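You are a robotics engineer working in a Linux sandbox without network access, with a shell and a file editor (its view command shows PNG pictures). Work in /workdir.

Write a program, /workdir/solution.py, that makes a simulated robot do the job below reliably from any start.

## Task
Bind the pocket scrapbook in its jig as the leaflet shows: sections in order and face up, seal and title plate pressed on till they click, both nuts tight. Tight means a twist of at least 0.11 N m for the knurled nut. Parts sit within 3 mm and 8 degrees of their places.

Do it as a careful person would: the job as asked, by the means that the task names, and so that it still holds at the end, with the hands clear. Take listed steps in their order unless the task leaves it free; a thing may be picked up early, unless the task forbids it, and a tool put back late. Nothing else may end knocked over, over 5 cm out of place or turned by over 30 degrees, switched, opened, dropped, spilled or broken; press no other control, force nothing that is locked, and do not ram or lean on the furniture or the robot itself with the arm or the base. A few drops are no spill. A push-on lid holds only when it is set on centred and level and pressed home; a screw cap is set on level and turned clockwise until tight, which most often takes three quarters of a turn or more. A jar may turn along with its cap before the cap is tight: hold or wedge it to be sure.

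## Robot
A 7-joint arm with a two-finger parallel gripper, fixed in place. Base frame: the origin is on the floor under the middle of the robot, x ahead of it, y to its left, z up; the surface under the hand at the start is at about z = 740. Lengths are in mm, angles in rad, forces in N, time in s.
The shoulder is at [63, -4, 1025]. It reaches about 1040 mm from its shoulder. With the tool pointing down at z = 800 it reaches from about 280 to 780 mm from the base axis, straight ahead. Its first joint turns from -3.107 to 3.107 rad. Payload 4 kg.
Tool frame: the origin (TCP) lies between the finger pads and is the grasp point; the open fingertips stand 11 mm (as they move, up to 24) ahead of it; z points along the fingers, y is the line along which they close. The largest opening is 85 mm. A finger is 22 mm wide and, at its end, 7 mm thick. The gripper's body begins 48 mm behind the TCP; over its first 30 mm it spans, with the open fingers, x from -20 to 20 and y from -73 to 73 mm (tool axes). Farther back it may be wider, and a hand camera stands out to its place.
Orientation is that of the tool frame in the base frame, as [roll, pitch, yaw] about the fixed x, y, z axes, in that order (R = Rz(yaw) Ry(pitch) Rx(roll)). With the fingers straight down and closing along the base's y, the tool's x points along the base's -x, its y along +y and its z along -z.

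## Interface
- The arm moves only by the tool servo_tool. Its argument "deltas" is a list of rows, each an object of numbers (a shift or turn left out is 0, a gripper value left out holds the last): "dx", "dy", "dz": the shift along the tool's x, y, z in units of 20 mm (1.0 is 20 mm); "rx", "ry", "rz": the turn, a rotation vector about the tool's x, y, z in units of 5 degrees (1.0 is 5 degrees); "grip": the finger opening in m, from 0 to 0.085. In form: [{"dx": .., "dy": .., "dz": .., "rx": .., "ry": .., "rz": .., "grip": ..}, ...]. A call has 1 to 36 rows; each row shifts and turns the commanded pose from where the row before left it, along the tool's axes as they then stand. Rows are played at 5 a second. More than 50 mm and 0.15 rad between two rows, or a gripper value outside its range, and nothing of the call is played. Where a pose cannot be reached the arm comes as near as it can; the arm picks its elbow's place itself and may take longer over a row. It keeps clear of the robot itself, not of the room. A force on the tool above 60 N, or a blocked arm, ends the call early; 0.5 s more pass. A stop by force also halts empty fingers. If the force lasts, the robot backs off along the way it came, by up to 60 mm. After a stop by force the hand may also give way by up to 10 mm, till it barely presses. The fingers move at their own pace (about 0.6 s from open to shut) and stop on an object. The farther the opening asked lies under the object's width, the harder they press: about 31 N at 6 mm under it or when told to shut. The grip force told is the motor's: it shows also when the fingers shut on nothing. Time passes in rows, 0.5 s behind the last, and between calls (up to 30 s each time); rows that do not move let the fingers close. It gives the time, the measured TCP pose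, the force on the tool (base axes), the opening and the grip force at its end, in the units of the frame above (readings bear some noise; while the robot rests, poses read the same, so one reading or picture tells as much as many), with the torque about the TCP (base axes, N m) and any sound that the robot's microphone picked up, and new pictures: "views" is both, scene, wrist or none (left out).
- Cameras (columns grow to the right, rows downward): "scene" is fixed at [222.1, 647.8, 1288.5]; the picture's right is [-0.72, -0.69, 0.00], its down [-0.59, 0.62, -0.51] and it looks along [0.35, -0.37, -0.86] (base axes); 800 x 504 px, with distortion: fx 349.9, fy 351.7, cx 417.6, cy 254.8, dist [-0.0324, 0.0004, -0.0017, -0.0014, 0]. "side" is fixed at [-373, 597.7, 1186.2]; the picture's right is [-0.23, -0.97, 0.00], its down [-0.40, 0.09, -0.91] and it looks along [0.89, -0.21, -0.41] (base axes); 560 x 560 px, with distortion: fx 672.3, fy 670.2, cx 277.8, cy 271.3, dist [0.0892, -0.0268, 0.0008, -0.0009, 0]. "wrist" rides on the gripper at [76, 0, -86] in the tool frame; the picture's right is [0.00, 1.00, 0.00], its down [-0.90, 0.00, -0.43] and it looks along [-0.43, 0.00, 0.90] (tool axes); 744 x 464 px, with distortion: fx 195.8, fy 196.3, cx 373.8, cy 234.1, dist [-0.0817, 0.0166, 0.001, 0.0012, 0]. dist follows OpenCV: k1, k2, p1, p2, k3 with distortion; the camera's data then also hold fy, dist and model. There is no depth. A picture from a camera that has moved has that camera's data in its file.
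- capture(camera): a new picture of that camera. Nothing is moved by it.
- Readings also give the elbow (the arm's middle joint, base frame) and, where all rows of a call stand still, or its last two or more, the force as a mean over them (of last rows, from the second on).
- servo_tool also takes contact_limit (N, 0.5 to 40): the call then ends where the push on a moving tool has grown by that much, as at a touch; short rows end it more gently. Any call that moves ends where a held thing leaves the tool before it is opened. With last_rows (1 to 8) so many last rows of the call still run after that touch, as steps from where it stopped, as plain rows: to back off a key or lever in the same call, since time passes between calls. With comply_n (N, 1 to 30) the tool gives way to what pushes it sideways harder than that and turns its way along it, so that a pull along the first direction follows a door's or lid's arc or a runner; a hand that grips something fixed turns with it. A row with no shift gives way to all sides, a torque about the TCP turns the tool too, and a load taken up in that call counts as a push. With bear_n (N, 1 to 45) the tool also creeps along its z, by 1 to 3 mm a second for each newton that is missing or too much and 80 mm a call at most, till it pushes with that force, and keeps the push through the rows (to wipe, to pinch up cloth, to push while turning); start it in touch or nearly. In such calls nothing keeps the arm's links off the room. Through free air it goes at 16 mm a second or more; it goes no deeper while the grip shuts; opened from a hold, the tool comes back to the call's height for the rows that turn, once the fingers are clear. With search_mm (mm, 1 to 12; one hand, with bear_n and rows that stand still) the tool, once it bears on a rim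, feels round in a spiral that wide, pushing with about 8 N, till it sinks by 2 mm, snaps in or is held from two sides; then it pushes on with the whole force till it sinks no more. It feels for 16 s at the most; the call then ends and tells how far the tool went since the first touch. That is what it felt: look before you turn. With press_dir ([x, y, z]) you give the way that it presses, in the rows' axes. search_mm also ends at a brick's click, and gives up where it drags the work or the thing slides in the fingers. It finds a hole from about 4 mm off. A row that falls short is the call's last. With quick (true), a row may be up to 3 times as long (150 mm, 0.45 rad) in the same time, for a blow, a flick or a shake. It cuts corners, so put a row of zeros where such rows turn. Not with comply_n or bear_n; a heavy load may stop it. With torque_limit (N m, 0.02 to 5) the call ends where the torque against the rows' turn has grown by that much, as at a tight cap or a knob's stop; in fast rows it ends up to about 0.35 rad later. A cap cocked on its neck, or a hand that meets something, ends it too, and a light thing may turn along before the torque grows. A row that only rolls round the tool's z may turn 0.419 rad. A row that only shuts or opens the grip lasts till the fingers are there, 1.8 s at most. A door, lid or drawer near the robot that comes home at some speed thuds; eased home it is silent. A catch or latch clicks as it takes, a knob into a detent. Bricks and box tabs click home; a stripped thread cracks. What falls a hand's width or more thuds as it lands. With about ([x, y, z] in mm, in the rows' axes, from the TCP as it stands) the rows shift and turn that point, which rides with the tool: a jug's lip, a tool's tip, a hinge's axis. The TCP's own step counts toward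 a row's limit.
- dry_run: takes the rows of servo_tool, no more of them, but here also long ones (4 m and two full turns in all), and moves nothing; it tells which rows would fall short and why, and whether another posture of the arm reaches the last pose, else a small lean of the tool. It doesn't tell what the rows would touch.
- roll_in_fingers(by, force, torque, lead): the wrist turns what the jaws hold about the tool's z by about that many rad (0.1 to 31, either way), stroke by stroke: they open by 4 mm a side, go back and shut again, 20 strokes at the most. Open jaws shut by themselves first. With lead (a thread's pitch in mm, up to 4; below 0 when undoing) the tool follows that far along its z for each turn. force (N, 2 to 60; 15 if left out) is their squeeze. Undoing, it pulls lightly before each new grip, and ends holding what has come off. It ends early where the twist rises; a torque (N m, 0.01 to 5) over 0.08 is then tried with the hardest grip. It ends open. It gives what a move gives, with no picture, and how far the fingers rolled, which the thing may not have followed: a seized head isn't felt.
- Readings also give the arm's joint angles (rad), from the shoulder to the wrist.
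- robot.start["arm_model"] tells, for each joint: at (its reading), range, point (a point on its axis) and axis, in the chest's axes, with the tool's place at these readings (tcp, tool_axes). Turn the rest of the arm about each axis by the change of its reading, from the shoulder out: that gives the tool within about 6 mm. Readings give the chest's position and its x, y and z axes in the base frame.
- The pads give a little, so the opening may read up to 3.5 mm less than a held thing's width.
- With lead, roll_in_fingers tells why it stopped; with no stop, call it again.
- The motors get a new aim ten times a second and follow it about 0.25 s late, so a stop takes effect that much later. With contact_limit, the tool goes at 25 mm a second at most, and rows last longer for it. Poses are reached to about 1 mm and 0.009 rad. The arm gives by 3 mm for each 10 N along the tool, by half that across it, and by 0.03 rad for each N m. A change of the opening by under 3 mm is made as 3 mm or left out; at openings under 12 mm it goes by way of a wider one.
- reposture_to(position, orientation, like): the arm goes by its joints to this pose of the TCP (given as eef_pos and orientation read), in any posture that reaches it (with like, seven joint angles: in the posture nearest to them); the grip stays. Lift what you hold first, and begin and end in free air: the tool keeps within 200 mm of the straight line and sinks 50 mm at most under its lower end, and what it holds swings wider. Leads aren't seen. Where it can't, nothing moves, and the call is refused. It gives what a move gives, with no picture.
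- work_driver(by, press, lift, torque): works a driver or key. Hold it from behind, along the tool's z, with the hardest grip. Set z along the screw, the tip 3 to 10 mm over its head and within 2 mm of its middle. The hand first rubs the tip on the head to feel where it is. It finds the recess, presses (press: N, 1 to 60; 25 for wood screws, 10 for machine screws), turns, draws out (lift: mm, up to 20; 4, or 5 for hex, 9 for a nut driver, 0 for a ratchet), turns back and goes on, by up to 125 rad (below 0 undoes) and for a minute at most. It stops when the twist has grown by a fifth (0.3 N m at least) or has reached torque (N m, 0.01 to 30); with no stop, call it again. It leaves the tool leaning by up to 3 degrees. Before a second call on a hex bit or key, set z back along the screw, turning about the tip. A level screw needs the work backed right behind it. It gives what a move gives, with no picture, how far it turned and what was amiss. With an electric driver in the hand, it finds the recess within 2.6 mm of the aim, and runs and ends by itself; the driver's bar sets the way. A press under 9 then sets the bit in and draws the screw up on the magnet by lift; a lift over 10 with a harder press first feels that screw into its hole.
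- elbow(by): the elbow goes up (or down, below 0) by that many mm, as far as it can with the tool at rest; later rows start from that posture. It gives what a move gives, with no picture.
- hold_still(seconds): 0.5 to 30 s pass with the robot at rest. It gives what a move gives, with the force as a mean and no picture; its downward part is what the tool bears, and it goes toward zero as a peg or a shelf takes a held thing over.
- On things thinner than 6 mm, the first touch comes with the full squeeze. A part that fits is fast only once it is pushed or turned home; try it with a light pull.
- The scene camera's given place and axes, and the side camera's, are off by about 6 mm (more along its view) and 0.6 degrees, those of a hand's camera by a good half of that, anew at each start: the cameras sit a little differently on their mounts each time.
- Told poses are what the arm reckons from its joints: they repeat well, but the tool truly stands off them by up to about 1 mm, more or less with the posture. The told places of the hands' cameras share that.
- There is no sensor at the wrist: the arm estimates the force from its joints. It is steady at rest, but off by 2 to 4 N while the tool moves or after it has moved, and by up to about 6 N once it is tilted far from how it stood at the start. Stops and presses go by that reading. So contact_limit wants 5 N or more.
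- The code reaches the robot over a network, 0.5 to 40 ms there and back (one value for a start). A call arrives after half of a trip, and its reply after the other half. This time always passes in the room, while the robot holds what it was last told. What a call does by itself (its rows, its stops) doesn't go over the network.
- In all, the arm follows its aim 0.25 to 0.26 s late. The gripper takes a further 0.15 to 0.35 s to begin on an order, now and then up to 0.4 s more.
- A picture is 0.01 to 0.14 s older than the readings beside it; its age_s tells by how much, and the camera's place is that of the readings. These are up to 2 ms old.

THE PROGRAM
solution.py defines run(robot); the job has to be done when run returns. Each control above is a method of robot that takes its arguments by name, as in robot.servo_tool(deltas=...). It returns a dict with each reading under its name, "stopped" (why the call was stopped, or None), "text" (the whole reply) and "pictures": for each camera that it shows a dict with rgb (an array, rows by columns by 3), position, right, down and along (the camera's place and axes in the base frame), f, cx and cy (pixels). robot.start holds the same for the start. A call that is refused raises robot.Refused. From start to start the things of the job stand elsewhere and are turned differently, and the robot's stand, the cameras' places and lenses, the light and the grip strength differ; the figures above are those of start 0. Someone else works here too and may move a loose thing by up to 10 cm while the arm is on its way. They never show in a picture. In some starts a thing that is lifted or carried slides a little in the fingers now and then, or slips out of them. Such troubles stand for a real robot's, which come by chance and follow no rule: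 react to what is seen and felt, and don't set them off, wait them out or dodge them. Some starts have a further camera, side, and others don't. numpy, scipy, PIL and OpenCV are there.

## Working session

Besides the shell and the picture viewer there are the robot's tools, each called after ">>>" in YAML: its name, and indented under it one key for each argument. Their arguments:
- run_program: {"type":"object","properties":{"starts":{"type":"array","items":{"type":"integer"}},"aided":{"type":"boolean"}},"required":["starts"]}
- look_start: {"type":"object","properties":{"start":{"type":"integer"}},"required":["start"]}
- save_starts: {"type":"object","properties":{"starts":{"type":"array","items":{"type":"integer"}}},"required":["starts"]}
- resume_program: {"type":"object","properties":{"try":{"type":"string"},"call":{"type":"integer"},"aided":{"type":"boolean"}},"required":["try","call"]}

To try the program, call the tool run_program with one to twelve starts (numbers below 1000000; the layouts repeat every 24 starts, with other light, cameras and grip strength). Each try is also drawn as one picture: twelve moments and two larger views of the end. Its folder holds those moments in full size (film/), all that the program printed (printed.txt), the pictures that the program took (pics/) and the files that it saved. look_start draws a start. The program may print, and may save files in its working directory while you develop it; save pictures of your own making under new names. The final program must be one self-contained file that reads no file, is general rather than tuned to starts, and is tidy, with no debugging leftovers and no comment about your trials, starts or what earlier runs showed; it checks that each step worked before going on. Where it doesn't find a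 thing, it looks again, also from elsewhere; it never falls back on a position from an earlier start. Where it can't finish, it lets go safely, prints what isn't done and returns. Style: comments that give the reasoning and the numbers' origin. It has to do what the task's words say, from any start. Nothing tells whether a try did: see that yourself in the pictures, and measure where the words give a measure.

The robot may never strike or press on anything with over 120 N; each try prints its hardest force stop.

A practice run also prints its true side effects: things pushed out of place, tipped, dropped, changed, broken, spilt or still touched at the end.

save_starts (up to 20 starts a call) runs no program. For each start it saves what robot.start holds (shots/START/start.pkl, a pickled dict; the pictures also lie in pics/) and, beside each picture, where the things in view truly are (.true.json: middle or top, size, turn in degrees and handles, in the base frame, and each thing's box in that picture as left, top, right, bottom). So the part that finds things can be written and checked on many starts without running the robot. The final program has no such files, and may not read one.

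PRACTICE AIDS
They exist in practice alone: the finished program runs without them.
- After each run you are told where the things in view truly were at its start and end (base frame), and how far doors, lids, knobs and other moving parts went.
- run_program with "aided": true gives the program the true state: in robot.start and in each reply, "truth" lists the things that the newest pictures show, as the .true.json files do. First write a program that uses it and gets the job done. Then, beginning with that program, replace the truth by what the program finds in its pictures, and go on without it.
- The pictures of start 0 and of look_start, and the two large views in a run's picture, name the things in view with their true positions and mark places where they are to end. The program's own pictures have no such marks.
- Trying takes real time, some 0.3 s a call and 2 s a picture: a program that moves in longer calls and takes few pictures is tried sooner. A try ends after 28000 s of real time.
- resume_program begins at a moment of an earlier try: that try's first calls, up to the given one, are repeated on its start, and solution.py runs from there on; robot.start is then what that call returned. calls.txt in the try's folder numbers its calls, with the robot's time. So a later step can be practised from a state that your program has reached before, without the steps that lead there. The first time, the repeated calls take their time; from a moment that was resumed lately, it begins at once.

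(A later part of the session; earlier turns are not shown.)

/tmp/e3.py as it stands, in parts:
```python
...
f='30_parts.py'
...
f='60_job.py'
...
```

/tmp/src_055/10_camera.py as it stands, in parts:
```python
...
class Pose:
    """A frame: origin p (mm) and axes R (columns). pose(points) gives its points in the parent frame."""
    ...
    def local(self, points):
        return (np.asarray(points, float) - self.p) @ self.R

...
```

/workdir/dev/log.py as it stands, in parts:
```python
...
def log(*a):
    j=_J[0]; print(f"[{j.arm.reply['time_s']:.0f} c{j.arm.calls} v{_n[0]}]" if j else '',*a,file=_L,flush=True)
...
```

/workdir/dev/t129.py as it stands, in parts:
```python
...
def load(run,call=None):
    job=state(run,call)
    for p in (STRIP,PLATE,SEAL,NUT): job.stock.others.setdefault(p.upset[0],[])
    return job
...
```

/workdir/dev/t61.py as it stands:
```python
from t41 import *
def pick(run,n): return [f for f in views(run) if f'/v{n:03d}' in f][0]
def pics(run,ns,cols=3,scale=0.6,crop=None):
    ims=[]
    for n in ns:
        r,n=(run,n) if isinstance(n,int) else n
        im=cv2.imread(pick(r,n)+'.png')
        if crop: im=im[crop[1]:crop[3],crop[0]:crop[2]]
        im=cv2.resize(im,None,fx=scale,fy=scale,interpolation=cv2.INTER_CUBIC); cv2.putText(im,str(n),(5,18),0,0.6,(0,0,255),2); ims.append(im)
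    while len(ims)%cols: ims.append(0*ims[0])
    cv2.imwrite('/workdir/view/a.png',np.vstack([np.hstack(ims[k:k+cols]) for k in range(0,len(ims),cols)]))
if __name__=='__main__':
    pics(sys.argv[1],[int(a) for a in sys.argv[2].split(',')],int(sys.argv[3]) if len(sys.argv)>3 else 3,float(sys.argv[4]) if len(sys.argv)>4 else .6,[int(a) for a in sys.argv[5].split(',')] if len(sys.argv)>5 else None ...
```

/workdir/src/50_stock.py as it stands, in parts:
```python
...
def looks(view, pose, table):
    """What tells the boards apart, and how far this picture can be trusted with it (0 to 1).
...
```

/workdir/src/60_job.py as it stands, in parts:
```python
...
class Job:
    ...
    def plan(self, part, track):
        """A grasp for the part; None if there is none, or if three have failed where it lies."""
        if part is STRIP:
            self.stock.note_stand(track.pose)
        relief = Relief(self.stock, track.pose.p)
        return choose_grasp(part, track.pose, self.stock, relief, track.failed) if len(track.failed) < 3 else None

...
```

```bash
cd /workdir && sed -n 49,135p runs/055_start250/log.txt | cut -c1-190 | head -90; cd dev && python t61.py 055_start250 30,31,32,33,34,35 2 1 2>&1 | tail -2
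```

```text
[180 c129 v30] == new cpu 18
[228 c161 v45]   unclear ['(-212.8,19.6,755.8 y1.9 t0.9)', '(-300.8,19.6,756.0 y-0.9 t1.3)', '(-247.7,18.9,753.4 y178.6 t0.9)', '(-299.8,-11.3,761.2 y180.0 t1.2)', '(131.7,-88.3,756.4 y0.9 t
[246 c175 v52]   unclear ['(-140.3,-40.2,763.3 y-89.6 t1.0)']
[249 c177 v53]   unclear ['(-63.3,30.4,760.6 y179.7 t1.6)']
[251 c179 v54]   unclear ['(-140.3,-40.2,763.3 y-89.6 t1.0)']
[254 c181 v55]   note title plate [('(17.0,-133.4,756.0 y8.1 t0.0)', 0.83)]
[254 c181 v55]    road map section (218.0,51.8,756.3 y-1.4 t0.3) q 0.96 doubt 4.6 next 25.3 rival 18.8
[254 c181 v55]    marbled section (-300.5,-120.8,755.7 y0.7 t2.2) q 0.78 doubt 9.7 next 63.6 rival 36.8
[254 c181 v55]    ledger section (219.9,-88.1,755.8 y2.4 t0.6) q 0.94 doubt 4.3 next 45.4 rival 33.8
[254 c181 v55]    bus ticket section NONE
[254 c181 v55]    postage section (306.2,53.2,755.5 y-1.3 t0.7) q 0.91 doubt 4.1 next 54.3 rival 24.9
[254 c181 v55]    music section (-212.4,-120.3,756.4 y0.6 t0.2) q 0.92 doubt 5.2 next 21.4 rival 23.1
[254 c181 v55]    blue patterned section (130.3,50.9,755.8 y2.6 t1.2) q 0.92 doubt 4.6 next 48.6 rival 36.4
[254 c181 v55]    moth section (-300.9,19.4,756.1 y-1.0 t0.7) q 0.87 doubt 6.6 next 55.8 rival 22.7
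[254 c181 v55]    dictionary section (308.0,-87.1,755.8 y-1.4 t0.0) q 0.95 doubt 3.5 next 18.8 rival 18.6
[254 c181 v55]    shell section (-212.6,19.8,755.3 y2.0 t0.8) q 0.94 doubt 6.6 next 32.6 rival 22.2
[254 c181 v55]    front cover (131.2,-88.0,756.3 y0.9 t1.0) q 0.8 doubt 8.2 next 35.1 rival 26.0
[254 c181 v55]    tracks 19 bare 92 false [('(-63.3,30.4,760.6 y179.7 t1.6)', 0.6, 32), ('(-247.7,18.9,753.4 y178.6 t0.9)', 0.59, 22), ('(-299.8,-11.3,761.2 y180.0 t1.2)', 0.58, 28), ('(269.
[254 c181 v55] == thread road map section cpu 36
[258 c185 v57]   bookfit 2 [0.79 0.48] -0.0 sup 0.69 shown 1.0
[263 c189 v59]   locate q 0.84 (218.3,51.9,756.0 y-1.4 t0.0) from (218.5,51.9,756.6 y-1.4 t0.7)
[264 c190 v59]  grasp road map section (218.3,51.9,756.0 y-1.4 t0.0) side 90 lean [0. 0.] roll 33 cover 8.9 open 68 at [0. 0.] doubt 5.4
[268 c193 v59]   grip 44 54.1 [-0.4, 0.8, -2.2]
[268 c194 v60]   hold [-0.95  0.84 -0.17] [ 0.04  0.01 -0.23] sup 0.95 0.95 op 54.1
[271 c197 v61]   bookfit 1 [0.54 0.3 ] 0.2 sup 0.74 shown 0.55
[275 c199 v62]   hold [-0.95  0.84 -0.17] [ 0.04  0.01 -0.23] sup 0.83 0.84 op 54.1
[275 c199 v62]   bookfit 1 [0.08 0.15] -0.2 sup 0.76 shown 0.09
[278 c201 v62]   feel slide_on False above goal 0.4 side [0.04 0.06] F [-0.1, -0.7, 0.5]
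[278 c202 v63]   hold [-0.95  0.84 -0.17] [ 0.04  0.01 -0.23] sup 0.84 0.86 op 54.1
[278 c202 v63]   bookfit 1 [ 0.2  -0.03] 0.1 sup 0.85 shown 0.09
[281 c203 v63]   feel slide_on False above goal -0.4 side [-0.56  0.06] F [-0.1, 1.6, 2.9]
[285 c208 v65]   on_book [-0.61 -0.48  0.63] [-0.22  0.27  0.4 ] sup 0.88 q 0.83
[285 c208 v65] == thread marbled section cpu 38
[285 c208 v65]   bookfit 2 [-0.21 -0.22] 0.2 sup 0.73 shown 1.0
[290 c212 v67]   locate q 0.7 (-300.6,-120.4,755.5 y1.0 t0.0) from (-300.6,-120.2,754.6 y1.1 t1.9)
[291 c213 v67]  grasp marbled section (-300.6,-120.4,755.5 y1.0 t0.0) side 90 lean [0. 0.] roll -15 cover 8.9 open 68 at [0. 0.] doubt 8.2
[294 c216 v67]   grip 44 54.1 [-0.7, -0.7, -1.0]
[294 c217 v68]   hold [-1.15 -0.14 -0.33] [-0.67 -0.21  0.12] sup 0.83 0.83 op 54.1
[298 c220 v69]   bookfit 1 [ 0.98 -0.25] 0.8 sup 0.66 shown 0.64
[305 c222 v70]   hold [-1.15 -0.14 -0.33] [-0.67 -0.21  0.12] sup 0.81 0.87 op 54.1
[305 c222 v70]   bookfit 1 [0.15 0.29] 0.0 sup 0.79 shown 0.07
[313 c228 v70]   feel slide_on False above goal 0.1 side [-0.11 -0.46] F [-0.3, 0.5, 1.4]
[313 c229 v71]   hold [-1.15 -0.14 -0.33] [-0.67 -0.21  0.12] sup 0.75 0.83 op 54.1
[313 c229 v71]   bookfit 1 [0.42 0.25] 0.1 sup 0.78 shown 0.07
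[316 c230 v71]   feel slide_on False above goal 0.5 side [0.69 0.14] F [-0.8, -1.4, -0.4]
[319 c235 v73]   on_book [ 0.85  0.69 -0.75] [-0.64  2.03 -0.35] sup 0.74 q 0.63
[319 c235 v73] == thread ledger section cpu 39
[319 c235 v73]   bookfit 2 [0.62 0.94] -0.4 sup 0.61 shown 0.99
[324 c239 v75]   locate q 0.82 (219.9,-88.1,755.9 y2.6 t0.0) from (219.7,-88.1,755.6 y2.6 t0.5)
[325 c240 v75]  grasp ledger section (219.9,-88.1,755.9 y2.6 t0.0) side 90 lean [0. 0.] roll 45 cover 8.9 open 68 at [0. 0.] doubt 6.5
[329 c243 v75]   grip 44 54.1 [1.4, -1.5, 0.8]
[329 c244 v76]   hold [-0.66  0.36 -0.07] [-0.51  0.18 -0.24] sup 0.89 0.89 op 54.1
[332 c247 v77]   bookfit 1 [-0.43 -0.11] -0.3 sup 0.79 shown 0.34
[338 c249 v78]   hold [-0.66  0.36 -0.07] [-0.51  0.18 -0.24] sup 0.84 0.89 op 54.1
[338 c249 v78]   bookfit 1 [-0.24 -0.26] 0.3 sup 0.64 shown 0.06
[343 c253 v78]   feel slide_on False above goal -0.2 side [ 0.22 -0.06] F [-0.9, -1.5, 0.1]
[343 c254 v79]   hold [-0.66  0.36 -0.07] [-0.51  0.18 -0.24] sup 0.85 0.89 op 54.1
[343 c254 v79]   bookfit 1 [-0.04 -0.2 ] 0.4 sup 0.63 shown 0.08
[346 c255 v79]   feel slide_on False above goal 0.2 side [ 0.22 -0.26] F [-0.5, -1.4, 0.8]
[350 c260 v81]   on_book [-0.47 -0.18  0.09] [-0.06  0.09  0.55] sup 0.82 q 0.75
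[350 c260 v81] == thread bus ticket section cpu 41
[350 c260 v81]   bookfit 2 [-0.2  -0.44] -0.0 sup 0.7 shown 0.98
[454 c308 v105]   note bus ticket section [('(-212.6,19.8,755.3 y2.0 t0.8)', 0.94), ('(-300.9,19.4,756.1 y-1.0 t0.7)', 0.87)]
[459 c310 v106]   note bus ticket section [('(-212.6,19.8,755.3 y2.0 t0.8)', 0.94), ('(-212.2,-120.2,755.8 y0.6 t0.1)', 0.94), ('(-300.9,19.4,756.1 y-1.0 t0.7)', 0.87), ('(-279.5,-47.0,765.0
[464 c312 v107]   note bus ticket section [('(-65.3,30.5,756.2 y-179.8 t24.1)', 0.92), ('(-212.6,19.8,755.3 y2.0 t0.8)', 0.94), ('(-300.9,19.4,756.1 y-1.0 t0.7)', 0.87), ('(-256.1,19.4,738.4
[470 c314 v108]   note bus ticket section [('(130.6,50.7,754.9 y2.7 t0.3)', 0.95), ('(-212.6,19.8,755.3 y2.0 t0.8)', 0.94)]
[475 c316 v109]   note bus ticket section [('(130.6,50.7,754.9 y2.7 t0.3)', 0.95)]
[480 c318 v110]   note bus ticket section [('(130.6,50.7,754.9 y2.7 t0.3)', 0.95), ('(306.7,52.7,755.1 y-1.3 t0.3)', 0.92), ('(256.1,52.1,745.0 y-0.5 t3.5)', 0.6)]
[486 c320 v111]   note bus ticket section [('(306.7,52.7,755.1 y-1.3 t0.3)', 0.92), ('(130.6,50.7,754.9 y2.7 t0.3)', 0.95), ('(182.7,51.5,753.9 y-176.9 t4.7)', 0.62)]
[486 c320 v111] SETBACK the bus ticket section is not in sight
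[486 c320 v111]  recover NoneType (294.5,0.4,862.9 y90.1 t0.1) 0.0
[496 c326 v113]   bookfit 2 [-0.09  0.23] -0.0 sup 0.69 shown 0.99
[498 c328 v114]   note bus ticket section [('(-212.6,19.8,755.3 y2.0 t0.8)', 0.94), ('(-300.9,19.4,756.1 y-1.0 t0.7)', 0.87)]
[503 c330 v115]   note bus ticket section [('(-212.6,19.8,755.3 y2.0 t0.8)', 0.94), ('(-212.2,-120.2,755.8 y0.6 t0.1)', 0.94), ('(-300.9,19.4,756.1 y-1.0 t0.7)', 0.87)]
[508 c332 v116]   note bus ticket section [('(-65.1,30.5,756.1 y-179.8 t24.4)', 0.93), ('(-212.6,19.8,755.3 y2.0 t0.8)', 0.94), ('(-300.9,19.4,756.1 y-1.0 t0.7)', 0.87), ('(-256.1,19.4,738.4
[515 c335 v117]   note bus ticket section [('(-65.2,30.2,755.1 y-179.9 t24.3)', 0.93)]
[519 c337 v118]   locate q 0.86 (-65.2,30.2,755.0 y-179.8 t25.9) from (-65.2,30.2,755.1 y-179.9 t24.3)
[519 c337 v118]  DRAG bus ticket section (-65.2,30.2,755.0 y-179.8 t25.9)
[529 c340 v118]   feel drag True above goal 19.2 side [0.51 0.37] F [1.4, -0.7, 1.2]
[532 c341 v118]   wiped [-35.4   35.31   0.  ] (-128.7,35.9,770.1 y78.4 t20.5) [1.0, -0.5, 9.3]
[538 c346 v119]   note bus ticket section [('(-65.3,30.5,756.3 y-179.9 t25.3)', 0.95), ('(-212.6,19.8,755.3 y2.0 t0.8)', 0.94), ('(-300.9,19.4,756.1 y-1.0 t0.7)', 0.87), ('(-271.4,13.0,754.0
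[546 c348 v120]   note bus ticket section [('(-65.4,30.5,755.6 y-179.9 t25.2)', 0.95), ('(-144.5,15.4,751.5 y92.0 t8.5)', 0.54)]
[550 c350 v121]   locate q 0.91 (-65.5,30.6,755.6 y-180.0 t24.9) from (-65.4,30.5,755.6 y-179.9 t25.2)
[556 c353 v121]  grasp bus ticket section (-65.5,30.6,755.6 y-180.0 t24.9) side -90 lean [  8. -15.] roll 6 cover 1.7 open 67 at [  0. -42.] doubt 12.0
[560 c355 v121]   feel reach_down True above goal 8.6 side [-0.9   2.92] F [0.2, 1.1, -0.7]
[561 c356 v121]   reach_down True (-65.5,30.6,755.6 y-180.0 t24.9) over goal 1.3
[563 c357 v121] STOP stopped in row 1: the held thing left the tool; the commanded pose is now the measured one (-70.5,80.0,776.5 y83.6 t21.7) [-0.4, -0.5, 0.0] 44.0
```

View /workdir/view/a.png

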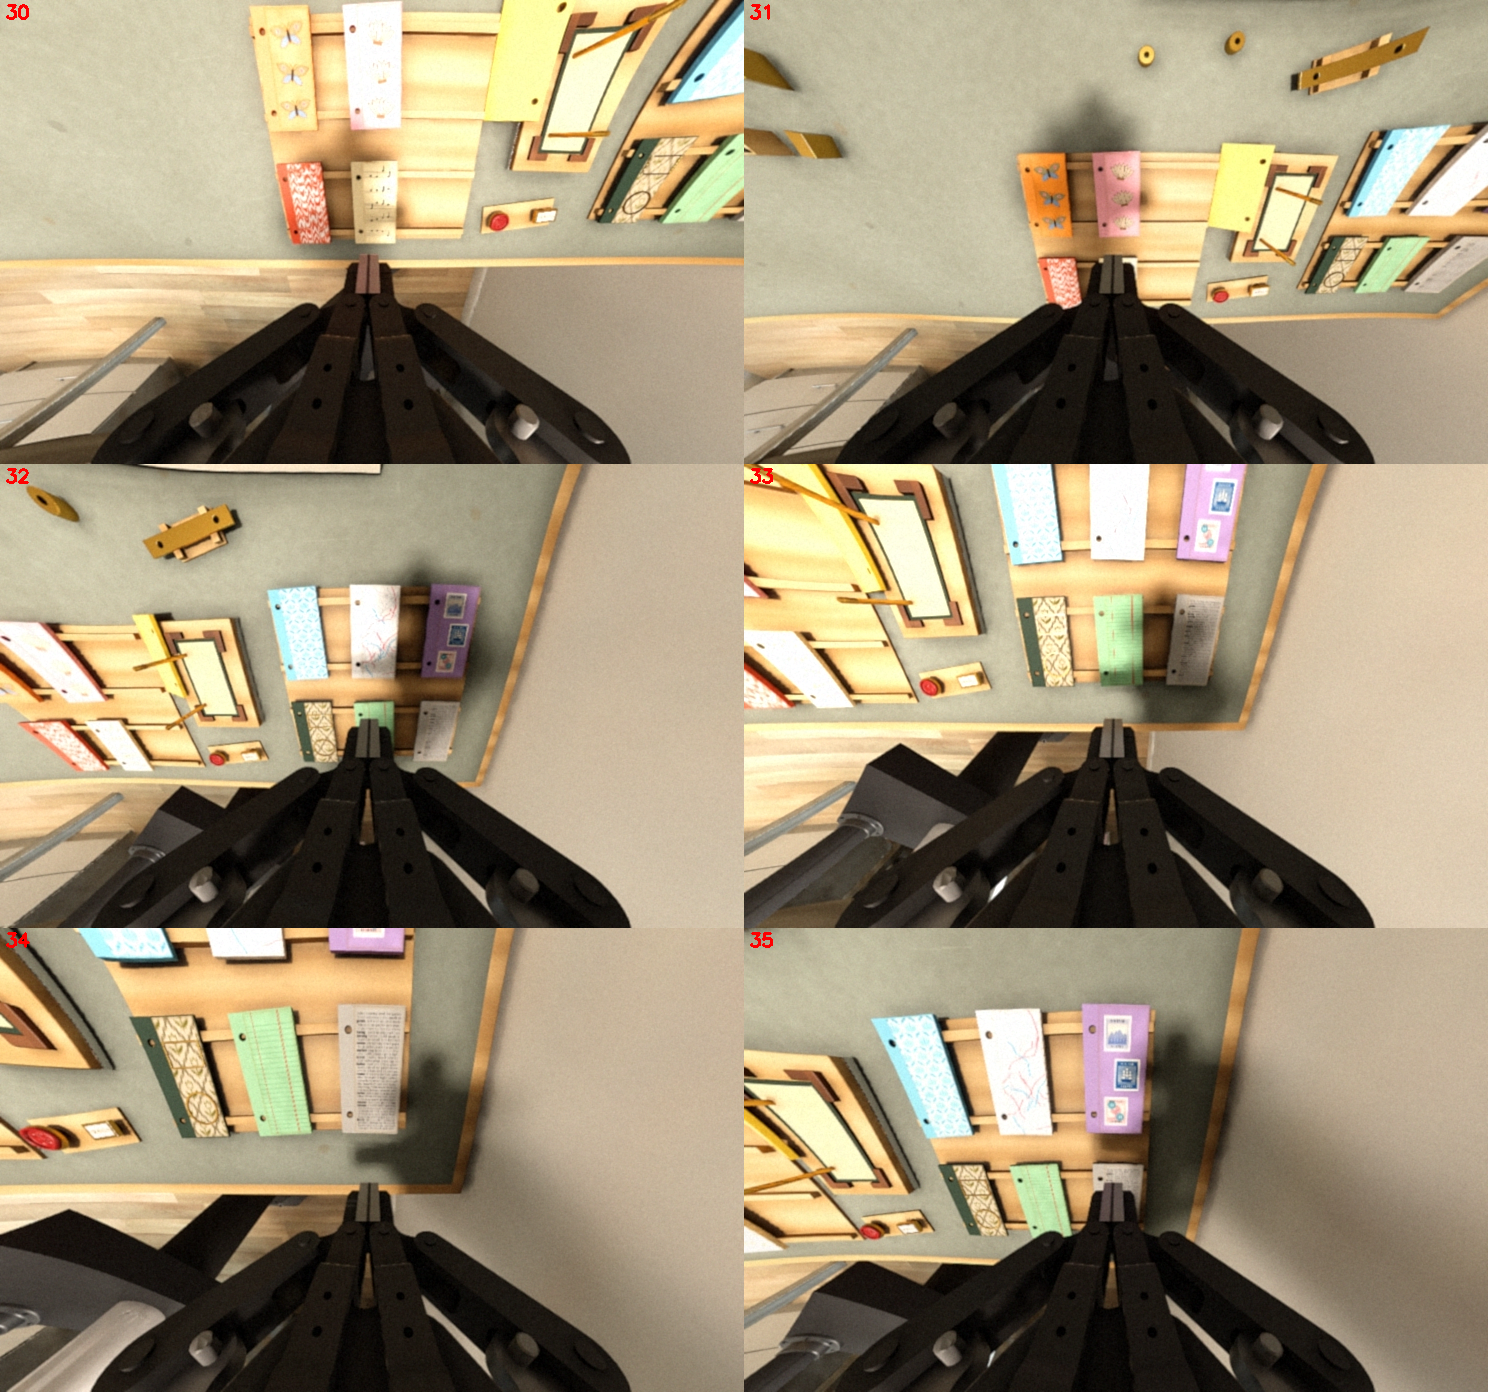

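```bash
cd /workdir/dev && cat st.py | head -40; cat feat.py | head -40; head -c 600 ../runs/055_start250/data.jsonl; echo; sed -n 80,146p log.py | cut -c1-220
```

```text
from t61 import *
import pickle
_PARTS={p.name:p for p in [v for v in list(globals().values()) if isinstance(v,Part)]+BOARDS+[f for q in (STRIP,PLATE,SEAL,NUT) for f in q.upset]}
G=globals()
def state(run,call=None):
    fs=sorted(glob.glob(f'/workdir/runs/{run}/state*.pkl'),key=lambda f:int(f.split('state')[-1][:-4]))
    f=[f for f in fs if call is None or int(f.split('state')[-1][:-4])<=call][-1]
    class U(pickle.Unpickler):
        def persistent_load(self,n): return G[n[2:]] if n[:2]=='C:' else None if n in('ROBOT','REPLY') else [] if n=='VIEWS' else _PARTS[n]
    return U(open(f,'rb')).load()
def PP(p,ref):
    q=ref.inverse()@p; return f"({q.p[0]:.1f},{q.p[1]:.1f},{p.p[2]:.1f} y{math.degrees(q.yaw):.1f} t{math.degrees(q.tilt):.1f})"
def overlay(job,v,z=743,half=(400,230),step=0.6,at=(0,0)):
    lay=job.stock.layout; c=(lay@Pose((*at,0))).at_height(z); rgb,_,_=v.plan(c,half,step); im=np.ascontiguousarray(rgb[::-1,:,::-1].clip(0,255).astype(np.uint8))
    def px(p): q=c.local(p); return (int(round((q[0]+half[0])/step)),int(round((half[1]-q[1])/step)))
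    for pose,h in job.stock.blocks(np.zeros(3)):
        if abs(pose.p[2]-z)<1:
            pts=[px(pose((a*h[0],b*h[1],0))) for a,b in((1,1),(1,-1),(-1,-1),(-1,1))]; cv2.polylines(im,[np.array(pts)],True,(255,0,0),1)
    return im
from lib import *
def table_colour(view,jig):
    rgb,seen,_=view.plan(Pose(at_height(jig.p,TABLE),jig.R),(380,170),2.0)
    rgb=cv2.GaussianBlur(rgb,(0,0),1); rough=cv2.GaussianBlur(np.abs(cv2.Laplacian(rgb.mean(-1),cv2.CV_32F)),(0,0),2)
    hi,lo=rgb.max(-1),rgb.min(-1)
    plain=seen&(hi<235)&(lo>.68*hi)&(rough<np.percentile(rough[seen],40))
    return np.median(rgb[plain],0)
def looks(view,pose,table):
    rgb,seen,pts=view.plan(pose,(24,49),1.0)
    x,y=pose.local(pts)[...,0],pose.local(pts)[...,1]
    L=np.log(rgb.clip(0,255)+8)
    spine=seen&(x<-12)&(np.abs(np.abs(y)-35)>7); page=seen&(x>-6)
    s=L[spine]; s=s[s.sum(1)<=np.percentile(s.sum(1),30)]
    paper=np.median(s,0)-np.log(table+8)
    m=page.astype(np.float32)[...,None]
    base=cv2.GaussianBlur(L*m,(0,0),4)/np.maximum(cv2.GaussianBlur(m,(0,0),4),1e-3)[...,None]
    r=(L-base)[page]; lum=r.mean(1); size=np.sqrt((r**2).mean())
    ink=r[lum<=np.percentile(lum,6)].mean(0); ink=ink/np.abs(ink).mean()
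    tint=np.sqrt(((r-lum[:,None])**2).mean())/size
    pg=L[page].mean(0)-L[spine].mean(0)
    return np.r_[paper[0]-paper[1],paper[2]-paper[1],np.percentile(L[spine].mean(1),80)-np.log(table+8).mean(),np.log(size),ink[0]-ink[1],ink[2]-ink[1],tint,pg[0]-pg[1],pg[2]-pg[1]]
N=['road map','marbled','ledger','bus ticket','postage','music','blue patterned','moth','dictionary','shell','front cover']
if __name__=='__main__':
    import pickle
    M=json.load(open('mounts.json')); D=pickle.load(open('boards.pkl','rb')); X=[];Y=[];S=[];K=[]
    for s in range(24):
        m=np.array(M[str(s)]); V={k:sv(s,k,m) for k in range(1,16)}; tb=table_colour(V[1],tpose(tr(s)['binding jig']))
        print(tb.round(),end=' ')
        for _,k,n,p,R in [d for d in D if d[0]==s]:
            X.append(looks(V[k],Pose(p,R),tb)); Y.append(N.index(n)); S.append(s);K.append(k)
    X,Y,S,K=map(np.array,(X,Y,S,K)); np.savez('feat.npz',X=X,Y=Y,S=S,K=K); print()
    for i,n in enumerate(N): print(f'{n:15s}',(Y==i).sum(),np.median(X[Y==i],0),X[Y==i].std(0))
    def cost(x,mu,sd): return (2.5*np.log1p(((x[:,None]-mu)/sd)**2/4)+np.log(sd)).sum(-1)
    for nm,shared in (('own',0),('shared',1)):
        C=np.zeros((len(X),11))
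        for s in range(24):
            tr_=S!=s; mu=np.array([np.median(X[tr_&(Y==i)],0) for i in range(11)]); sd=np.array([X[tr_&(Y==i)].std(0) for i in range(11)])
            if shared: sd=np.broadcast_to(np.sqrt((sd**2).mean(0)),sd.shape)
            C[S==s]=cost(X[S==s],mu,sd)
        own=C[np.arange(len(X)),Y]; C2=C.copy(); C2[np.arange(len(X)),Y]=1e9; mg=C2.min(1)-own
{"kind": "note", "view": "v010_find", "part": "back cover", "p": [250.57003444516786, 477.4160511159707, 744.3740927228231], "R": [[-0.8247080083626365, -0.565539173395738, -0.004705772773850252], [0.5655171617161963, -0.8247197204961322, 0.005265209325282292], [-0.006858625736343747, 0.0016810650335167601, 0.9999750663258369]], "table": [200.5187530517578, 193.34580993652344, 164.5537109375], "q": 0.76420137948496}
{"kind": "note", "view": "v011_glimpse", "part": "back cover", "p": [250.53699688189934, 476.9787590245837, 744.1577053097392], "R": [[-0.8261283431148753, -0.5634647446584201, 0.0
    log('  locate q',round(r.quality,2),P(r.pose),'from',P(guess))
    for v in views: rec('measure',v,part,r.pose,q=r.quality)
hook(Part,'locate',_me)
def _note(r,self,view,part,centre,half,rests):
    for t in r: rec('note',view,part,t.pose,q=t.quality)
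    if part not in BOARDS or self.last_seen: log('  note',part.name,[(P(t.pose),round(float(t.quality),2)) for t in r])
hook(Stock,'note',_note)
def _sb(r,self):
    for b in BOARDS:
        t=self.stock.named(b).get(b)
        log('  ',b.name,*((P(t.pose),'q',round(t.quality,2),'doubt',round(t.doubt(b),1),'next',round(min(t.doubt(o) for o in BOARDS if o is not b),1),'rival',round(min(o.doubt(b) for o in self.stock.boards if o is not t)
    nm=self.stock.named(BOARDS[0]).values(); log('   tracks',len(self.stock.boards),'bare',len(self.stock.bare),'false',[(P(t.pose),round(float(t.quality),2),round(min(t.doubt(b) for b in BOARDS))) for t in self.stock.bo
hook(Job,'survey_boards',_sb)
hook(Stock,'unclear',lambda r,self:r and log('  unclear',[P(t.pose) for t in r]))
_F=[]
hook(Part,'in_jaws',lambda r,part,view,pose,side,pads:_F.__setitem__(slice(None),[view,r]))
hook(Part,'fit',lambda r,part,views,guess,sigma,*a:(tuple(sigma[:4]) in (JUST_GRIPPED[:4],UNMOVED[:4])) and _S.__setitem__(0,r))
_S=[None]
def _ch(r,self,view,first=False):
    d=self.grasp.tool@self.held; e=self.grasp.tool@self.seen
    log('  hold' if not r else '  hold MOVED',d.p,np.degrees(turn_vector(d.R)),*(('seen',e.p) if self.grasp.part.small else ()),'sup',round(_S[0].support,2),round(_F[1].support,2),'op',self.arm.opening)
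    rec('held',_F[0],self.grasp.part,self.arm.pose@self.seen,q=_S[0].quality)
hook(Job,'check_hold',_ch)
hook(Book,'search',lambda r,self,views:log('  search',P(r.pose),round(r.support,2),round(r.shown,2)))
def _bf(r,self,views,guess):
    d=guess.inverse()@r.pose; log('  bookfit'+' WEAK'*(not self.bears_out(r)),len(views),d.p[:2],round(math.degrees(d.yaw),1),'sup',round(r.support,2),'shown',round(r.shown,2))
hook(Book,'fit',_bf)
def _ob(r,part,views,seat):
    d=seat.inverse()@r.pose; log('  on_book',d.p,np.degrees(turn_vector(d.R)),'sup',round(r.support,2),'q',round(r.quality,2))
hook(Part,'on_book',_ob)
def _feel(r,self,goal,**k):
    if r or sys._getframe(2).f_code.co_name not in('reach_down','recover'): log('  feel',sys._getframe(2).f_code.co_name,r,'above goal',round(self.pose.p[2]-goal.p[2],1),'side',(self.pose.p-goal.p)[:2],'F',self.reply['fo
hook(Arm,'feel',_feel)
hook(Arm,'bear',lambda r,self,force,**k:log('  bear',force,P(self.pose),self.reply['force'],self.clicked,*([self.reply['text'].splitlines()[:3]] if k else [])))
hook(Arm,'roll',lambda r,self,**k:log('  roll',P(self.pose),self.reply['ft_torque'],'op',self.opening,'sw',round(self.swivel(),2),'j7',self.reply['joint angles'][6],[l for l in self.reply['text'].splitlines() if any(w in
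hook(Job,'set_aside',lambda r,self:log(' SET ASIDE at',P(self.track.pose)))
hook(Job,'drag',before=lambda self,part,track:log(' DRAG',part.name,P(track.pose)))
hook(Job,'set_right',before=lambda self:log(' SET RIGHT'))
hook(Job,'roomy_place',lambda r,self,*a:log('  roomy',P(r),'tool',P(self.tool_for(r)),np.degrees(stance(self.tool_for(r))[0]).round()))
hook(Arm,'wipe',lambda r,self,way,force:log('  wiped',way,P(self.pose),self.reply['force']))
hook(Arm,'grip',lambda r,self,opening:sys._getframe(2).f_code.co_name=='grip_on' and log('  grip',round(opening),self.opening,self.reply['force']))
hook(Job,'refind_book',before=lambda *a:log(' REFIND BOOK'))
hook(Job,'touch',lambda r,self,point:log(' TOUCH',round(r,1)))
hook(Job,'reach_down',lambda r,self,track,grasp:(not r or grasp.part.small or grasp.cover<6) and log('  reach_down',r,P(track.pose),'over goal',round(track.pose.local(self.arm.pose.p)[2]-grasp.tool.p[2],1)))
hook(Job,'offer',lambda r,self,part,height,nudge=(0,0,0):(any(nudge) or part.small) and log('  offer',nudge,P(self.arm.pose),'goal',P(r)))
hook(Job,'recover',before=lambda self:log(' recover',type(sys.exc_info()[1]).__name__,P(self.arm.pose),self.arm.opening))
hook(Arm,'straighten',lambda r,self,*a:log('  straighten swivel',round(self.swivel(),2)))
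hook(Job,'nut_is_on',lambda r,self:r and log('  NUT IS ON'))
hook(Arm,'raise_elbow',before=lambda self:abs(self.swivel())>.35 and log('  elbow',round(self.swivel(),2)))
hook(Job,'look_at_seal',lambda r,self:log('  SEAL close-up',P(r,self.book.seat(SEAL))))
_oi=Setback.__init__
def _si(self,m): log('SETBACK',m); _oi(self,m)
Setback.__init__=_si
_run=run
def run(robot):
    for name in ('servo_tool','roll_in_fingers','capture'):
        def wrapped(_f=getattr(robot,name),**k):
            try: return _f(**k)
            except robot.Refused as e: log('REFUSED',e); raise
        try: setattr(robot,name,wrapped)
        except Exception: pass
    try: _run(robot)
    except TooLong: log('TOO LONG'); print('too long')
    except Exception: log(traceback.format_exc()); print('EXCEPTION')
    log('END',f'cpu {time.process_time():.0f}')
```

```bash
cd /workdir/dev && cat t61.py | head -30 && cat > t160.py <<'E'
from st import *
import collections
def printed(view,pose):
    rgb,seen,points=view.plan(pose,(22,46),1.0)
    x=pose.local(points)[...,0]
    c=np.log(np.clip(rgb,0,255)+30).astype(np.float32)
    band=np.abs(cv2.GaussianBlur(c,(0,0),0.6)-cv2.GaussianBlur(c,(0,0),2.0)).max(-1)
    page=seen&(x>-6)
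    if page.sum()<600: return None
    return np.percentile(band[page],90), (rgb[page].min(-1)>240).mean(), (rgb[page].max(-1)>250).mean()
R=collections.defaultdict(list)
runs=[os.path.basename(d) for d in sorted(glob.glob('/workdir/runs/05[0-6]_*')+glob.glob('/workdir/runs/060_*'))]
for run in runs:
    try: L=[json.loads(l) for l in open(f'/workdir/runs/{run}/data.jsonl')]
    except Exception: continue
    M=[d for d in L if d['kind']=='measure' and ('section' in d['part'] or 'front' in d['part'])]
    for k,d in enumerate(M):
        if d['q']<.5: continue
        v=lv(f"/workdir/runs/{run}/{d['view']}",None) if 0 else lv(pick(run,int(d['view'][1:4])),None)
        p=Pose(d['p'],d['R']); f,w=looks(v,p,np.array(d['table'])); pr=printed(v,p)
        if pr: R[d['part']].append((f[-1],w,*pr,k%2,run,d['view']))
pickle.dump(dict(R),open('/tmp/printed.pkl','wb'))
for n,rows in R.items():
    a=np.array([r[:6] for r in rows],float)
    print(n,len(a),'strength',np.percentile(a[:,0],[0,2,10,50]).round(2),'band',np.percentile(a[:,2],[0,2,10,50]).round(3))
    for r in sorted(rows,key=lambda r:r[2])[:4]: print('    ',np.round(r[:6],3),r[6:])
E
time python t160.py
```

```text
from t41 import *
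def pick(run,n): return [f for f in views(run) if f'/v{n:03d}' in f][0]
def pics(run,ns,cols=3,scale=0.6,crop=None):
    ims=[]
    for n in ns:
        r,n=(run,n) if isinstance(n,int) else n
        im=cv2.imread(pick(r,n)+'.png')
        if crop: im=im[crop[1]:crop[3],crop[0]:crop[2]]
        im=cv2.resize(im,None,fx=scale,fy=scale,interpolation=cv2.INTER_CUBIC); cv2.putText(im,str(n),(5,18),0,0.6,(0,0,255),2); ims.append(im)
    while len(ims)%cols: ims.append(0*ims[0])
    cv2.imwrite('/workdir/view/a.png',np.vstack([np.hstack(ims[k:k+cols]) for k in range(0,len(ims),cols)]))
if __name__=='__main__':
    pics(sys.argv[1],[int(a) for a in sys.argv[2].split(',')],int(sys.argv[3]) if len(sys.argv)>3 else 3,float(sys.argv[4]) if len(sys.argv)>4 else .6,[int(a) for a in sys.argv[5].split(',')] if len(sys.argv)>5 else None)
road map section 100 strength [-2.87 -2.74 -2.67 -2.43] band [0.05 0.05 0.06 0.07]
     [-2.68  1.    0.05  0.    0.02  0.  ] ('060_start269', 'v058_glimpse')
     [-2.87  1.    0.05  0.    0.    0.  ] ('055_start248', 'v045_glimpse')
     [-2.74  0.81  0.05  0.33  0.35  0.  ] ('053_start236', 'v038_glimpse')
     [-2.67  0.83  0.06  0.    0.15  0.  ] ('053_start231', 'v047_glimpse')
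marbled section 80 strength [-1.84 -1.72 -1.65 -1.36] band [0.15 0.16 0.18 0.23]
     [-1.84  0.88  0.15  0.07  0.57  0.  ] ('053_start228', 'v044_glimpse')
     [-1.64  0.86  0.15  0.11  0.57  0.  ] ('060_start266', 'v049_glimpse')
     [-1.7   0.86  0.16  0.1   0.56  0.  ] ('056_start252', 'v053_glimpse')
     [-1.74  0.95  0.17  0.03  0.46  0.  ] ('055_start248', 'v053_glimpse')
ledger section 80 strength [-2.8  -2.78 -2.73 -2.5 ] band [0.04 0.04 0.05 0.06]
     [-2.75  1.    0.04  0.    0.    0.  ] ('055_start243', 'v093_glimpse')
     [-2.72  1.    0.04  0.    0.    0.  ] ('053_start231', 'v063_glimpse')
     [-2.59  1.    0.04  0.    0.    0.  ] ('055_start247', 'v054_glimpse')
     [-2.8   1.    0.04  0.    0.    0.  ] ('053_start239', 'v054_glimpse')
bus ticket section 102 strength [-4.24 -2.88 -2.6  -1.86] band [0.01 0.02 0.04 0.13]
     [-4.24  0.28  0.01  0.    0.96  0.  ] ('055_start250', 'v123_glimpse')
     [-2.96  0.4   0.01  0.    0.99  1.  ] ('055_start250', 'v124_close_in')
     [-2.35  0.34  0.02  0.    0.97  0.  ] ('055_start250', 'v137_glimpse')
     [-2.86  0.76  0.02  0.    0.9   1.  ] ('055_start250', 'v132_close_in')
postage section 138 strength [-2.14 -2.05 -1.94 -1.64] band [0.1  0.11 0.13 0.17]
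     [-2.13  1.    0.1   0.    0.    0.  ] ('055_start248', 'v077_glimpse')
     [-2.14  1.    0.1   0.    0.    0.  ] ('060_start269', 'v090_glimpse')
     [-2.04  0.71  0.11  0.23  0.44  0.  ] ('060_start266', 'v076_glimpse')
     [-1.95  0.85  0.11  0.12  0.21  0.  ] ('056_start253', 'v079_glimpse')
music section 78 strength [-2.72 -2.68 -2.54 -2.19] band [0.04 0.05 0.05 0.06]
     [-2.67  1.    0.04  0.06  0.32  0.  ] ('055_start248', 'v088_glimpse')
     [-2.64  1.    0.05  0.04  0.14  0.  ] ('055_start246', 'v093_glimpse')
     [-2.54  1.    0.05  0.    0.07  0.  ] ('053_start231', 'v092_glimpse')
     [-2.69  1.    0.05  0.05  0.45  0.  ] ('056_start260', 'v083_glimpse')
blue patterned section 82 strength [-2.6  -2.4  -2.26 -1.99] band [0.08 0.09 0.1  0.13]
     [-2.6   0.79  0.08  0.    0.    0.  ] ('053_start228', 'v094_glimpse')
     [-2.47  1.    0.09  0.    0.    1.  ] ('053_start228', 'v095_close_in')
     [-2.36  1.    0.09  0.    0.01  0.  ] ('055_start248', 'v096_glimpse')
     [-2.3   0.97  0.09  0.    0.14  0.  ] ('060_start269', 'v109_glimpse')
moth section 86 strength [-1.84 -1.8  -1.71 -1.57] band [0.12 0.12 0.14 0.15]
     [-1.79  0.57  0.12  0.02  0.62  0.  ] ('053_start228', 'v105_glimpse')
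     [-1.71  0.87  0.12  0.    0.5   0.  ] ('056_start252', 'v101_glimpse')
     [-1.66  1.    0.12  0.    0.27  0.  ] ('053_start239', 'v094_glimpse')
     [-1.81  0.96  0.12  0.    0.38  0.  ] ('053_start236', 'v097_glimpse')
dictionary section 104 strength [-2.9  -2.79 -2.69 -2.43] band [0.03 0.04 0.04 0.05]
     [-2.78  1.    0.03  0.    0.    0.  ] ('055_start247', 'v105_glimpse')
     [-2.9   1.    0.03  0.    0.    0.  ] ('053_start236', 'v105_glimpse')
     [-2.79  1.    0.04  0.    0.    0.  ] ('055_start248', 'v112_glimpse')
     [-2.64  1.    0.04  0.    0.    0.  ] ('053_start231', 'v116_glimpse')
shell section 82 strength [-2.62 -2.56 -2.48 -2.25] band [0.05 0.05 0.05 0.07]
     [-2.57  0.98  0.05  0.05  0.48  0.  ] ('053_start228', 'v121_glimpse')
     [-2.52  1.    0.05  0.    0.    0.  ] ('055_start243', 'v149_glimpse')
     [-2.31  1.    0.05  0.    0.    0.  ] ('053_start231', 'v124_glimpse')
     [-2.41  1.    0.05  0.04  0.05  0.  ] ('053_start236', 'v113_glimpse')
front cover 78 strength [-1.63 -1.62 -1.55 -1.28] band [0.13 0.14 0.15 0.19]
     [-1.59  1.    0.13  0.    0.    0.  ] ('053_start231', 'v132_glimpse')
     [-1.56  1.    0.13  0.    0.    1.  ] ('053_start231', 'v133_close_in')
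     [-1.62  1.    0.14  0.    0.    0.  ] ('060_start269', 'v149_glimpse')
     [-1.55  1.    0.15  0.    0.    0.  ] ('055_start245', 'v126_glimpse')
real	0m20.862s
user	0m19.956s
sys	0m0.659s
```

```bash
cd /workdir/dev && python - <<'E'
import pickle,numpy as np
R=pickle.load(open('/tmp/printed.pkl','rb'))
for n,rows in R.items():
    a=[r for r in rows if r[5]==1]
    print(n,[(round(float(r[2]),3),round(r[3],2),r[6][-3:],r[7][:4]) for r in sorted(a,key=lambda r:r[2])[:(9 if 'bus' in n else 3)]])
print([(round(float(r[2]),3),r[7]) for r in R['bus ticket section'] if r[6]=='055_start250'])
E
ls ../runs/059_start271/pics | wc -l; cat pp.py | head -20
```

```text
road map section [(0.061, np.float64(0.0), '248', 'v046'), (0.064, np.float64(0.0), '269', 'v059'), (0.065, np.float64(0.22), '239', 'v039')]
marbled section [(0.184, np.float64(0.05), '228', 'v045'), (0.188, np.float64(0.02), '243', 'v086'), (0.193, np.float64(0.0), '248', 'v054')]
ledger section [(0.046, np.float64(0.0), '245', 'v058'), (0.047, np.float64(0.0), '228', 'v056'), (0.048, np.float64(0.0), '236', 'v055')]
bus ticket section [(0.015, np.float64(0.0), '250', 'v124'), (0.023, np.float64(0.0), '250', 'v132'), (0.025, np.float64(0.0), '250', 'v142'), (0.026, np.float64(0.0), '250', 'v136'), (0.028, np.float64(0.0), '250', 'v128'), (0.039, np.float64(0.0), '250', 'v138'), (0.052, np.float64(0.0), '250', 'v117'), (0.053, np.float64(0.0), '250', 'v148'), (0.053, np.float64(0.0), '250', 'v150')]
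postage section [(0.113, np.float64(0.27), '266', 'v074'), (0.119, np.float64(0.04), '266', 'v077'), (0.121, np.float64(0.0), '248', 'v078')]
music section [(0.051, np.float64(0.0), '228', 'v080'), (0.052, np.float64(0.0), '243', 'v118'), (0.053, np.float64(0.0), '231', 'v093')]
blue patterned section [(0.087, np.float64(0.0), '228', 'v095'), (0.101, np.float64(0.0), '269', 'v110'), (0.103, np.float64(0.0), '248', 'v097')]
moth section [(0.14, np.float64(0.0), '245', 'v101'), (0.141, np.float64(0.0), '269', 'v118'), (0.142, np.float64(0.0), '266', 'v104')]
dictionary section [(0.044, np.float64(0.0), '266', 'v112'), (0.045, np.float64(0.0), '247', 'v106'), (0.045, np.float64(0.0), '245', 'v109')]
shell section [(0.054, np.float64(0.0), '228', 'v122'), (0.055, np.float64(0.0), '243', 'v150'), (0.056, np.float64(0.03), '248', 'v126')]
front cover [(0.134, np.float64(0.0), '231', 'v133'), (0.147, np.float64(0.0), '245', 'v127'), (0.149, np.float64(0.0), '269', 'v150')]
[(0.047, 'v116_glimpse'), (0.052, 'v117_close_in'), (0.056, 'v119_glimpse'), (0.056, 'v120_close_in'), (0.013, 'v123_glimpse'), (0.015, 'v124_close_in'), (0.029, 'v125_glimpse'), (0.055, 'v126_close_in'), (0.05, 'v127_glimpse'), (0.028, 'v128_close_in'), (0.045, 'v131_glimpse'), (0.023, 'v132_close_in'), (0.046, 'v135_glimpse'), (0.026, 'v136_close_in'), (0.018, 'v137_glimpse'), (0.039, 'v138_close_in'), (0.046, 'v139_glimpse'), (0.059, 'v140_close_in'), (0.043, 'v141_glimpse'), (0.025, 'v142_close_in'), (0.053, 'v147_glimpse'), (0.053, 'v148_close_in'), (0.047, 'v149_glimpse'), (0.053, 'v150_close_in')]
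450
import sys,glob,cv2,numpy as np,os
run=sys.argv[1]; a,b=[int(x) for x in sys.argv[2].split('-')[:2]] if '-' in sys.argv[2] else (0,0)
fs=sorted(glob.glob(f'/workdir/runs/{run}/pics/*_wrist.png'),key=lambda f:int(os.path.basename(f).split('_')[0]))
num=lambda f:int(os.path.basename(f).split('_')[0])
fs=[f for f in fs if (a<=num(f)<=b if '-' in sys.argv[2] else str(num(f)) in sys.argv[2].split(','))]
cols=int(sys.argv[3]); sc=float(sys.argv[4]); crop=[int(x) for x in sys.argv[5].split(',')] if len(sys.argv)>5 else None
ims=[]
for f in fs:
    im=cv2.imread(f)
    if crop: im=im[crop[1]:crop[3],crop[0]:crop[2]]
    im=cv2.resize(im,None,fx=sc,fy=sc,interpolation=cv2.INTER_CUBIC); cv2.putText(im,str(num(f)),(5,18),0,0.6,(0,0,255),2); ims.append(im)
while len(ims)%cols: ims.append(0*ims[0])
cv2.imwrite('/workdir/view/a.png',np.vstack([np.hstack(ims[k:k+cols]) for k in range(0,len(ims),cols)])); print([num(f) for f in fs])
```

```bash
cd /workdir/dev && cat > t161.py <<'E'
from st import *
run='055_start250'
L=[json.loads(l) for l in open(f'/workdir/runs/{run}/data.jsonl')]
ims=[]
for d in [d for d in L if d['kind']=='measure' and 'bus' in d['part'] and d['q']>.5][:24]:
    v=lv(pick(run,int(d['view'][1:4])),None); rgb,seen,_=v.plan(Pose(d['p'],d['R']),(30,56),0.5)
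    im=(rgb*(0.5+0.5*seen[...,None]))[::-1,:,::-1].clip(0,255).astype(np.uint8).copy(); cv2.putText(im,d['view'][1:4],(5,18),0,0.6,(0,0,255),2); ims.append(im)
while len(ims)%12: ims.append(0*ims[0])
cv2.imwrite('/workdir/view/a.png',np.vstack([np.hstack(ims[k:k+12]) for k in range(0,len(ims),12)]))
E
python t161.py
```

```text
(no output)
```

View /workdir/view/a.png

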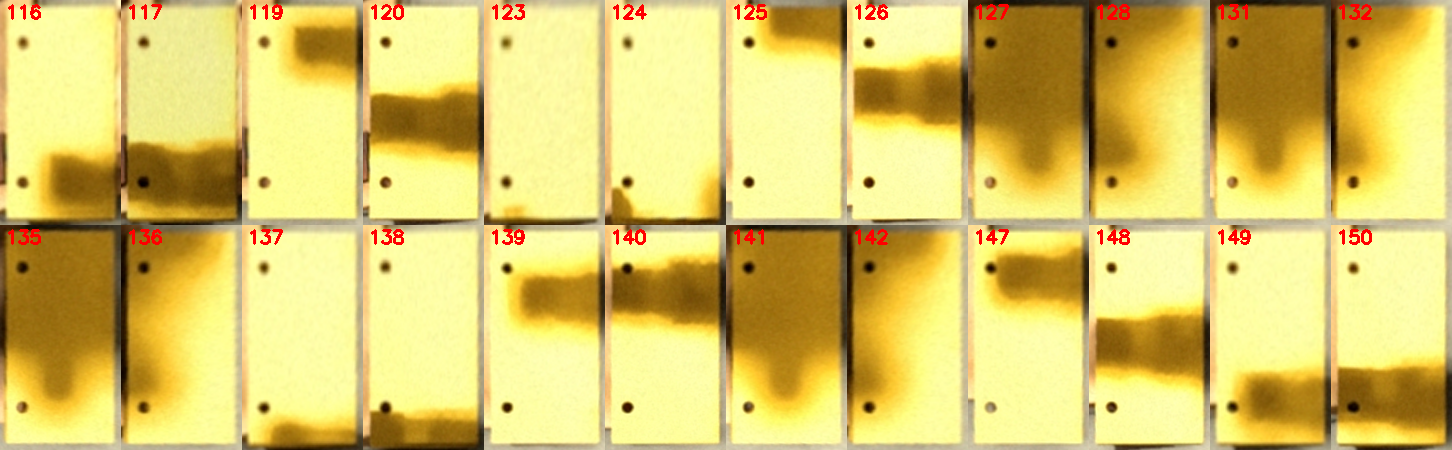

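```bash
cd /workdir/dev && cat > t162.py <<'E'
from st import *
import collections
def printed(view,pose):
    rgb,seen,_=view.plan(pose@Pose((7,0,0)),(15,44),1.0)
    if seen.mean()<.4: return None
    grey=cv2.GaussianBlur(rgb.mean(-1),(0,0),0.6).clip(0,255)
    g8=grey.astype(np.uint8); out=[]
    for k in (5,9):
        m=cv2.medianBlur(g8,k).astype(np.float32); r=(np.abs(g8-m)/(m+40))[seen]
        out+=[np.percentile(r,90),r.mean()]
    return (*out,(rgb[seen].min(-1)>240).mean())
R=collections.defaultdict(list)
runs=[os.path.basename(d) for d in sorted(glob.glob('/workdir/runs/0[3-5][0-9]_*')+glob.glob('/workdir/runs/060_*'))]
for run in runs:
    try: L=[json.loads(l) for l in open(f'/workdir/runs/{run}/data.jsonl')]
    except Exception: continue
    M=[d for d in L if d['kind']=='measure' and ('section' in d['part'] or 'front' in d['part'])]
    for a,b in zip(M[::2],M[1::2]):
        if a['q']<.5: continue
        pr=[printed(lv(pick(run,int(d['view'][1:4])),None),Pose(d['p'],d['R'])) for d in (a,b)]
        if all(pr): R['BACK' if run=='055_start250' and 'bus' in a['part'] else a['part']].append((np.array(pr),run,a['view']))
np.set_printoptions(precision=4,suppress=True,linewidth=200)
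for n,rows in R.items():
    a=np.array([r[0].max(0) for r in rows])
    print(n,len(a),*(np.percentile(a[:,k],[0,2,50] if n!='BACK' else [0,50,100]) for k in range(4)), min(rows,key=lambda r:r[0].max(0)[2])[1:])
print(np.array([r[0][:,2] for r in R['BACK']]).T)
E
time python t162.py
```

```text
road map section 123 [0.0351 0.0355 0.052 ] [0.0124 0.0132 0.0204] [0.0508 0.053  0.0709] [0.0176 0.0216 0.0303] ('032_start158', 'v052_close_in')
marbled section 119 [0.0826 0.0904 0.125 ] [0.0382 0.0406 0.0576] [0.1305 0.1396 0.1826] [0.0621 0.0649 0.0861] ('035_start224', 'v057_glimpse')
ledger section 94 [0.0227 0.0235 0.0361] [0.01   0.0105 0.0172] [0.0325 0.0356 0.0462] [0.0147 0.0156 0.0214] ('031_start122', 'v064_close_in')
bus ticket section 149 [0.0287 0.0395 0.0737] [0.0112 0.016  0.0315] [0.0486 0.0677 0.0992] [0.0218 0.029  0.0456] ('031_start120', 'v189_close_in')
postage section 213 [0.0267 0.0459 0.0939] [0.0114 0.0164 0.0326] [0.0375 0.0737 0.155 ] [0.016  0.029  0.0589] ('031_start127', 'v085_close_in')
music section 144 [0.0205 0.0331 0.0472] [0.0069 0.0104 0.0189] [0.0342 0.0548 0.0679] [0.0104 0.0183 0.0278] ('031_start120', 'v426_close_in')
blue patterned section 206 [0.0236 0.0353 0.0662] [0.0104 0.0138 0.0293] [0.0357 0.0451 0.0856] [0.0176 0.0216 0.0434] ('031_start125', 'v765_close_in')
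moth section 102 [0.0292 0.0299 0.0422] [0.0125 0.0127 0.0184] [0.0563 0.0594 0.0744] [0.0241 0.0248 0.032 ] ('032_start158', 'v108_close_in')
dictionary section 128 [0.0282 0.0294 0.0496] [0.0118 0.0128 0.0226] [0.0389 0.0424 0.0612] [0.019  0.02   0.0286] ('031_start122', 'v196_look_closely')
shell section 107 [0.0301 0.0316 0.046 ] [0.011  0.0115 0.0172] [0.0424 0.0449 0.0575] [0.0193 0.02   0.0256] ('032_start158', 'v126_close_in')
front cover 126 [0.0797 0.0851 0.1275] [0.0368 0.0394 0.0569] [0.1324 0.1388 0.1889] [0.0667 0.0708 0.0952] ('035_start224', 'v134_glimpse')
BACK 12 [0.0065 0.0087 0.0154] [0.0026 0.0039 0.0065] [0.0076 0.0179 0.0226] [0.0038 0.0068 0.0101] ('055_start250', 'v137_glimpse')
[[0.0157 0.0152 0.0078 0.0076 0.0226 0.0208 0.0208 0.0076 0.0133 0.0179 0.0136 0.0159]
 [0.0178 0.0164 0.0076 0.0188 0.0142 0.0097 0.012  0.0076 0.0197 0.0108 0.015  0.0161]]
real	1m0.024s
user	0m51.289s
sys	0m2.793s
```

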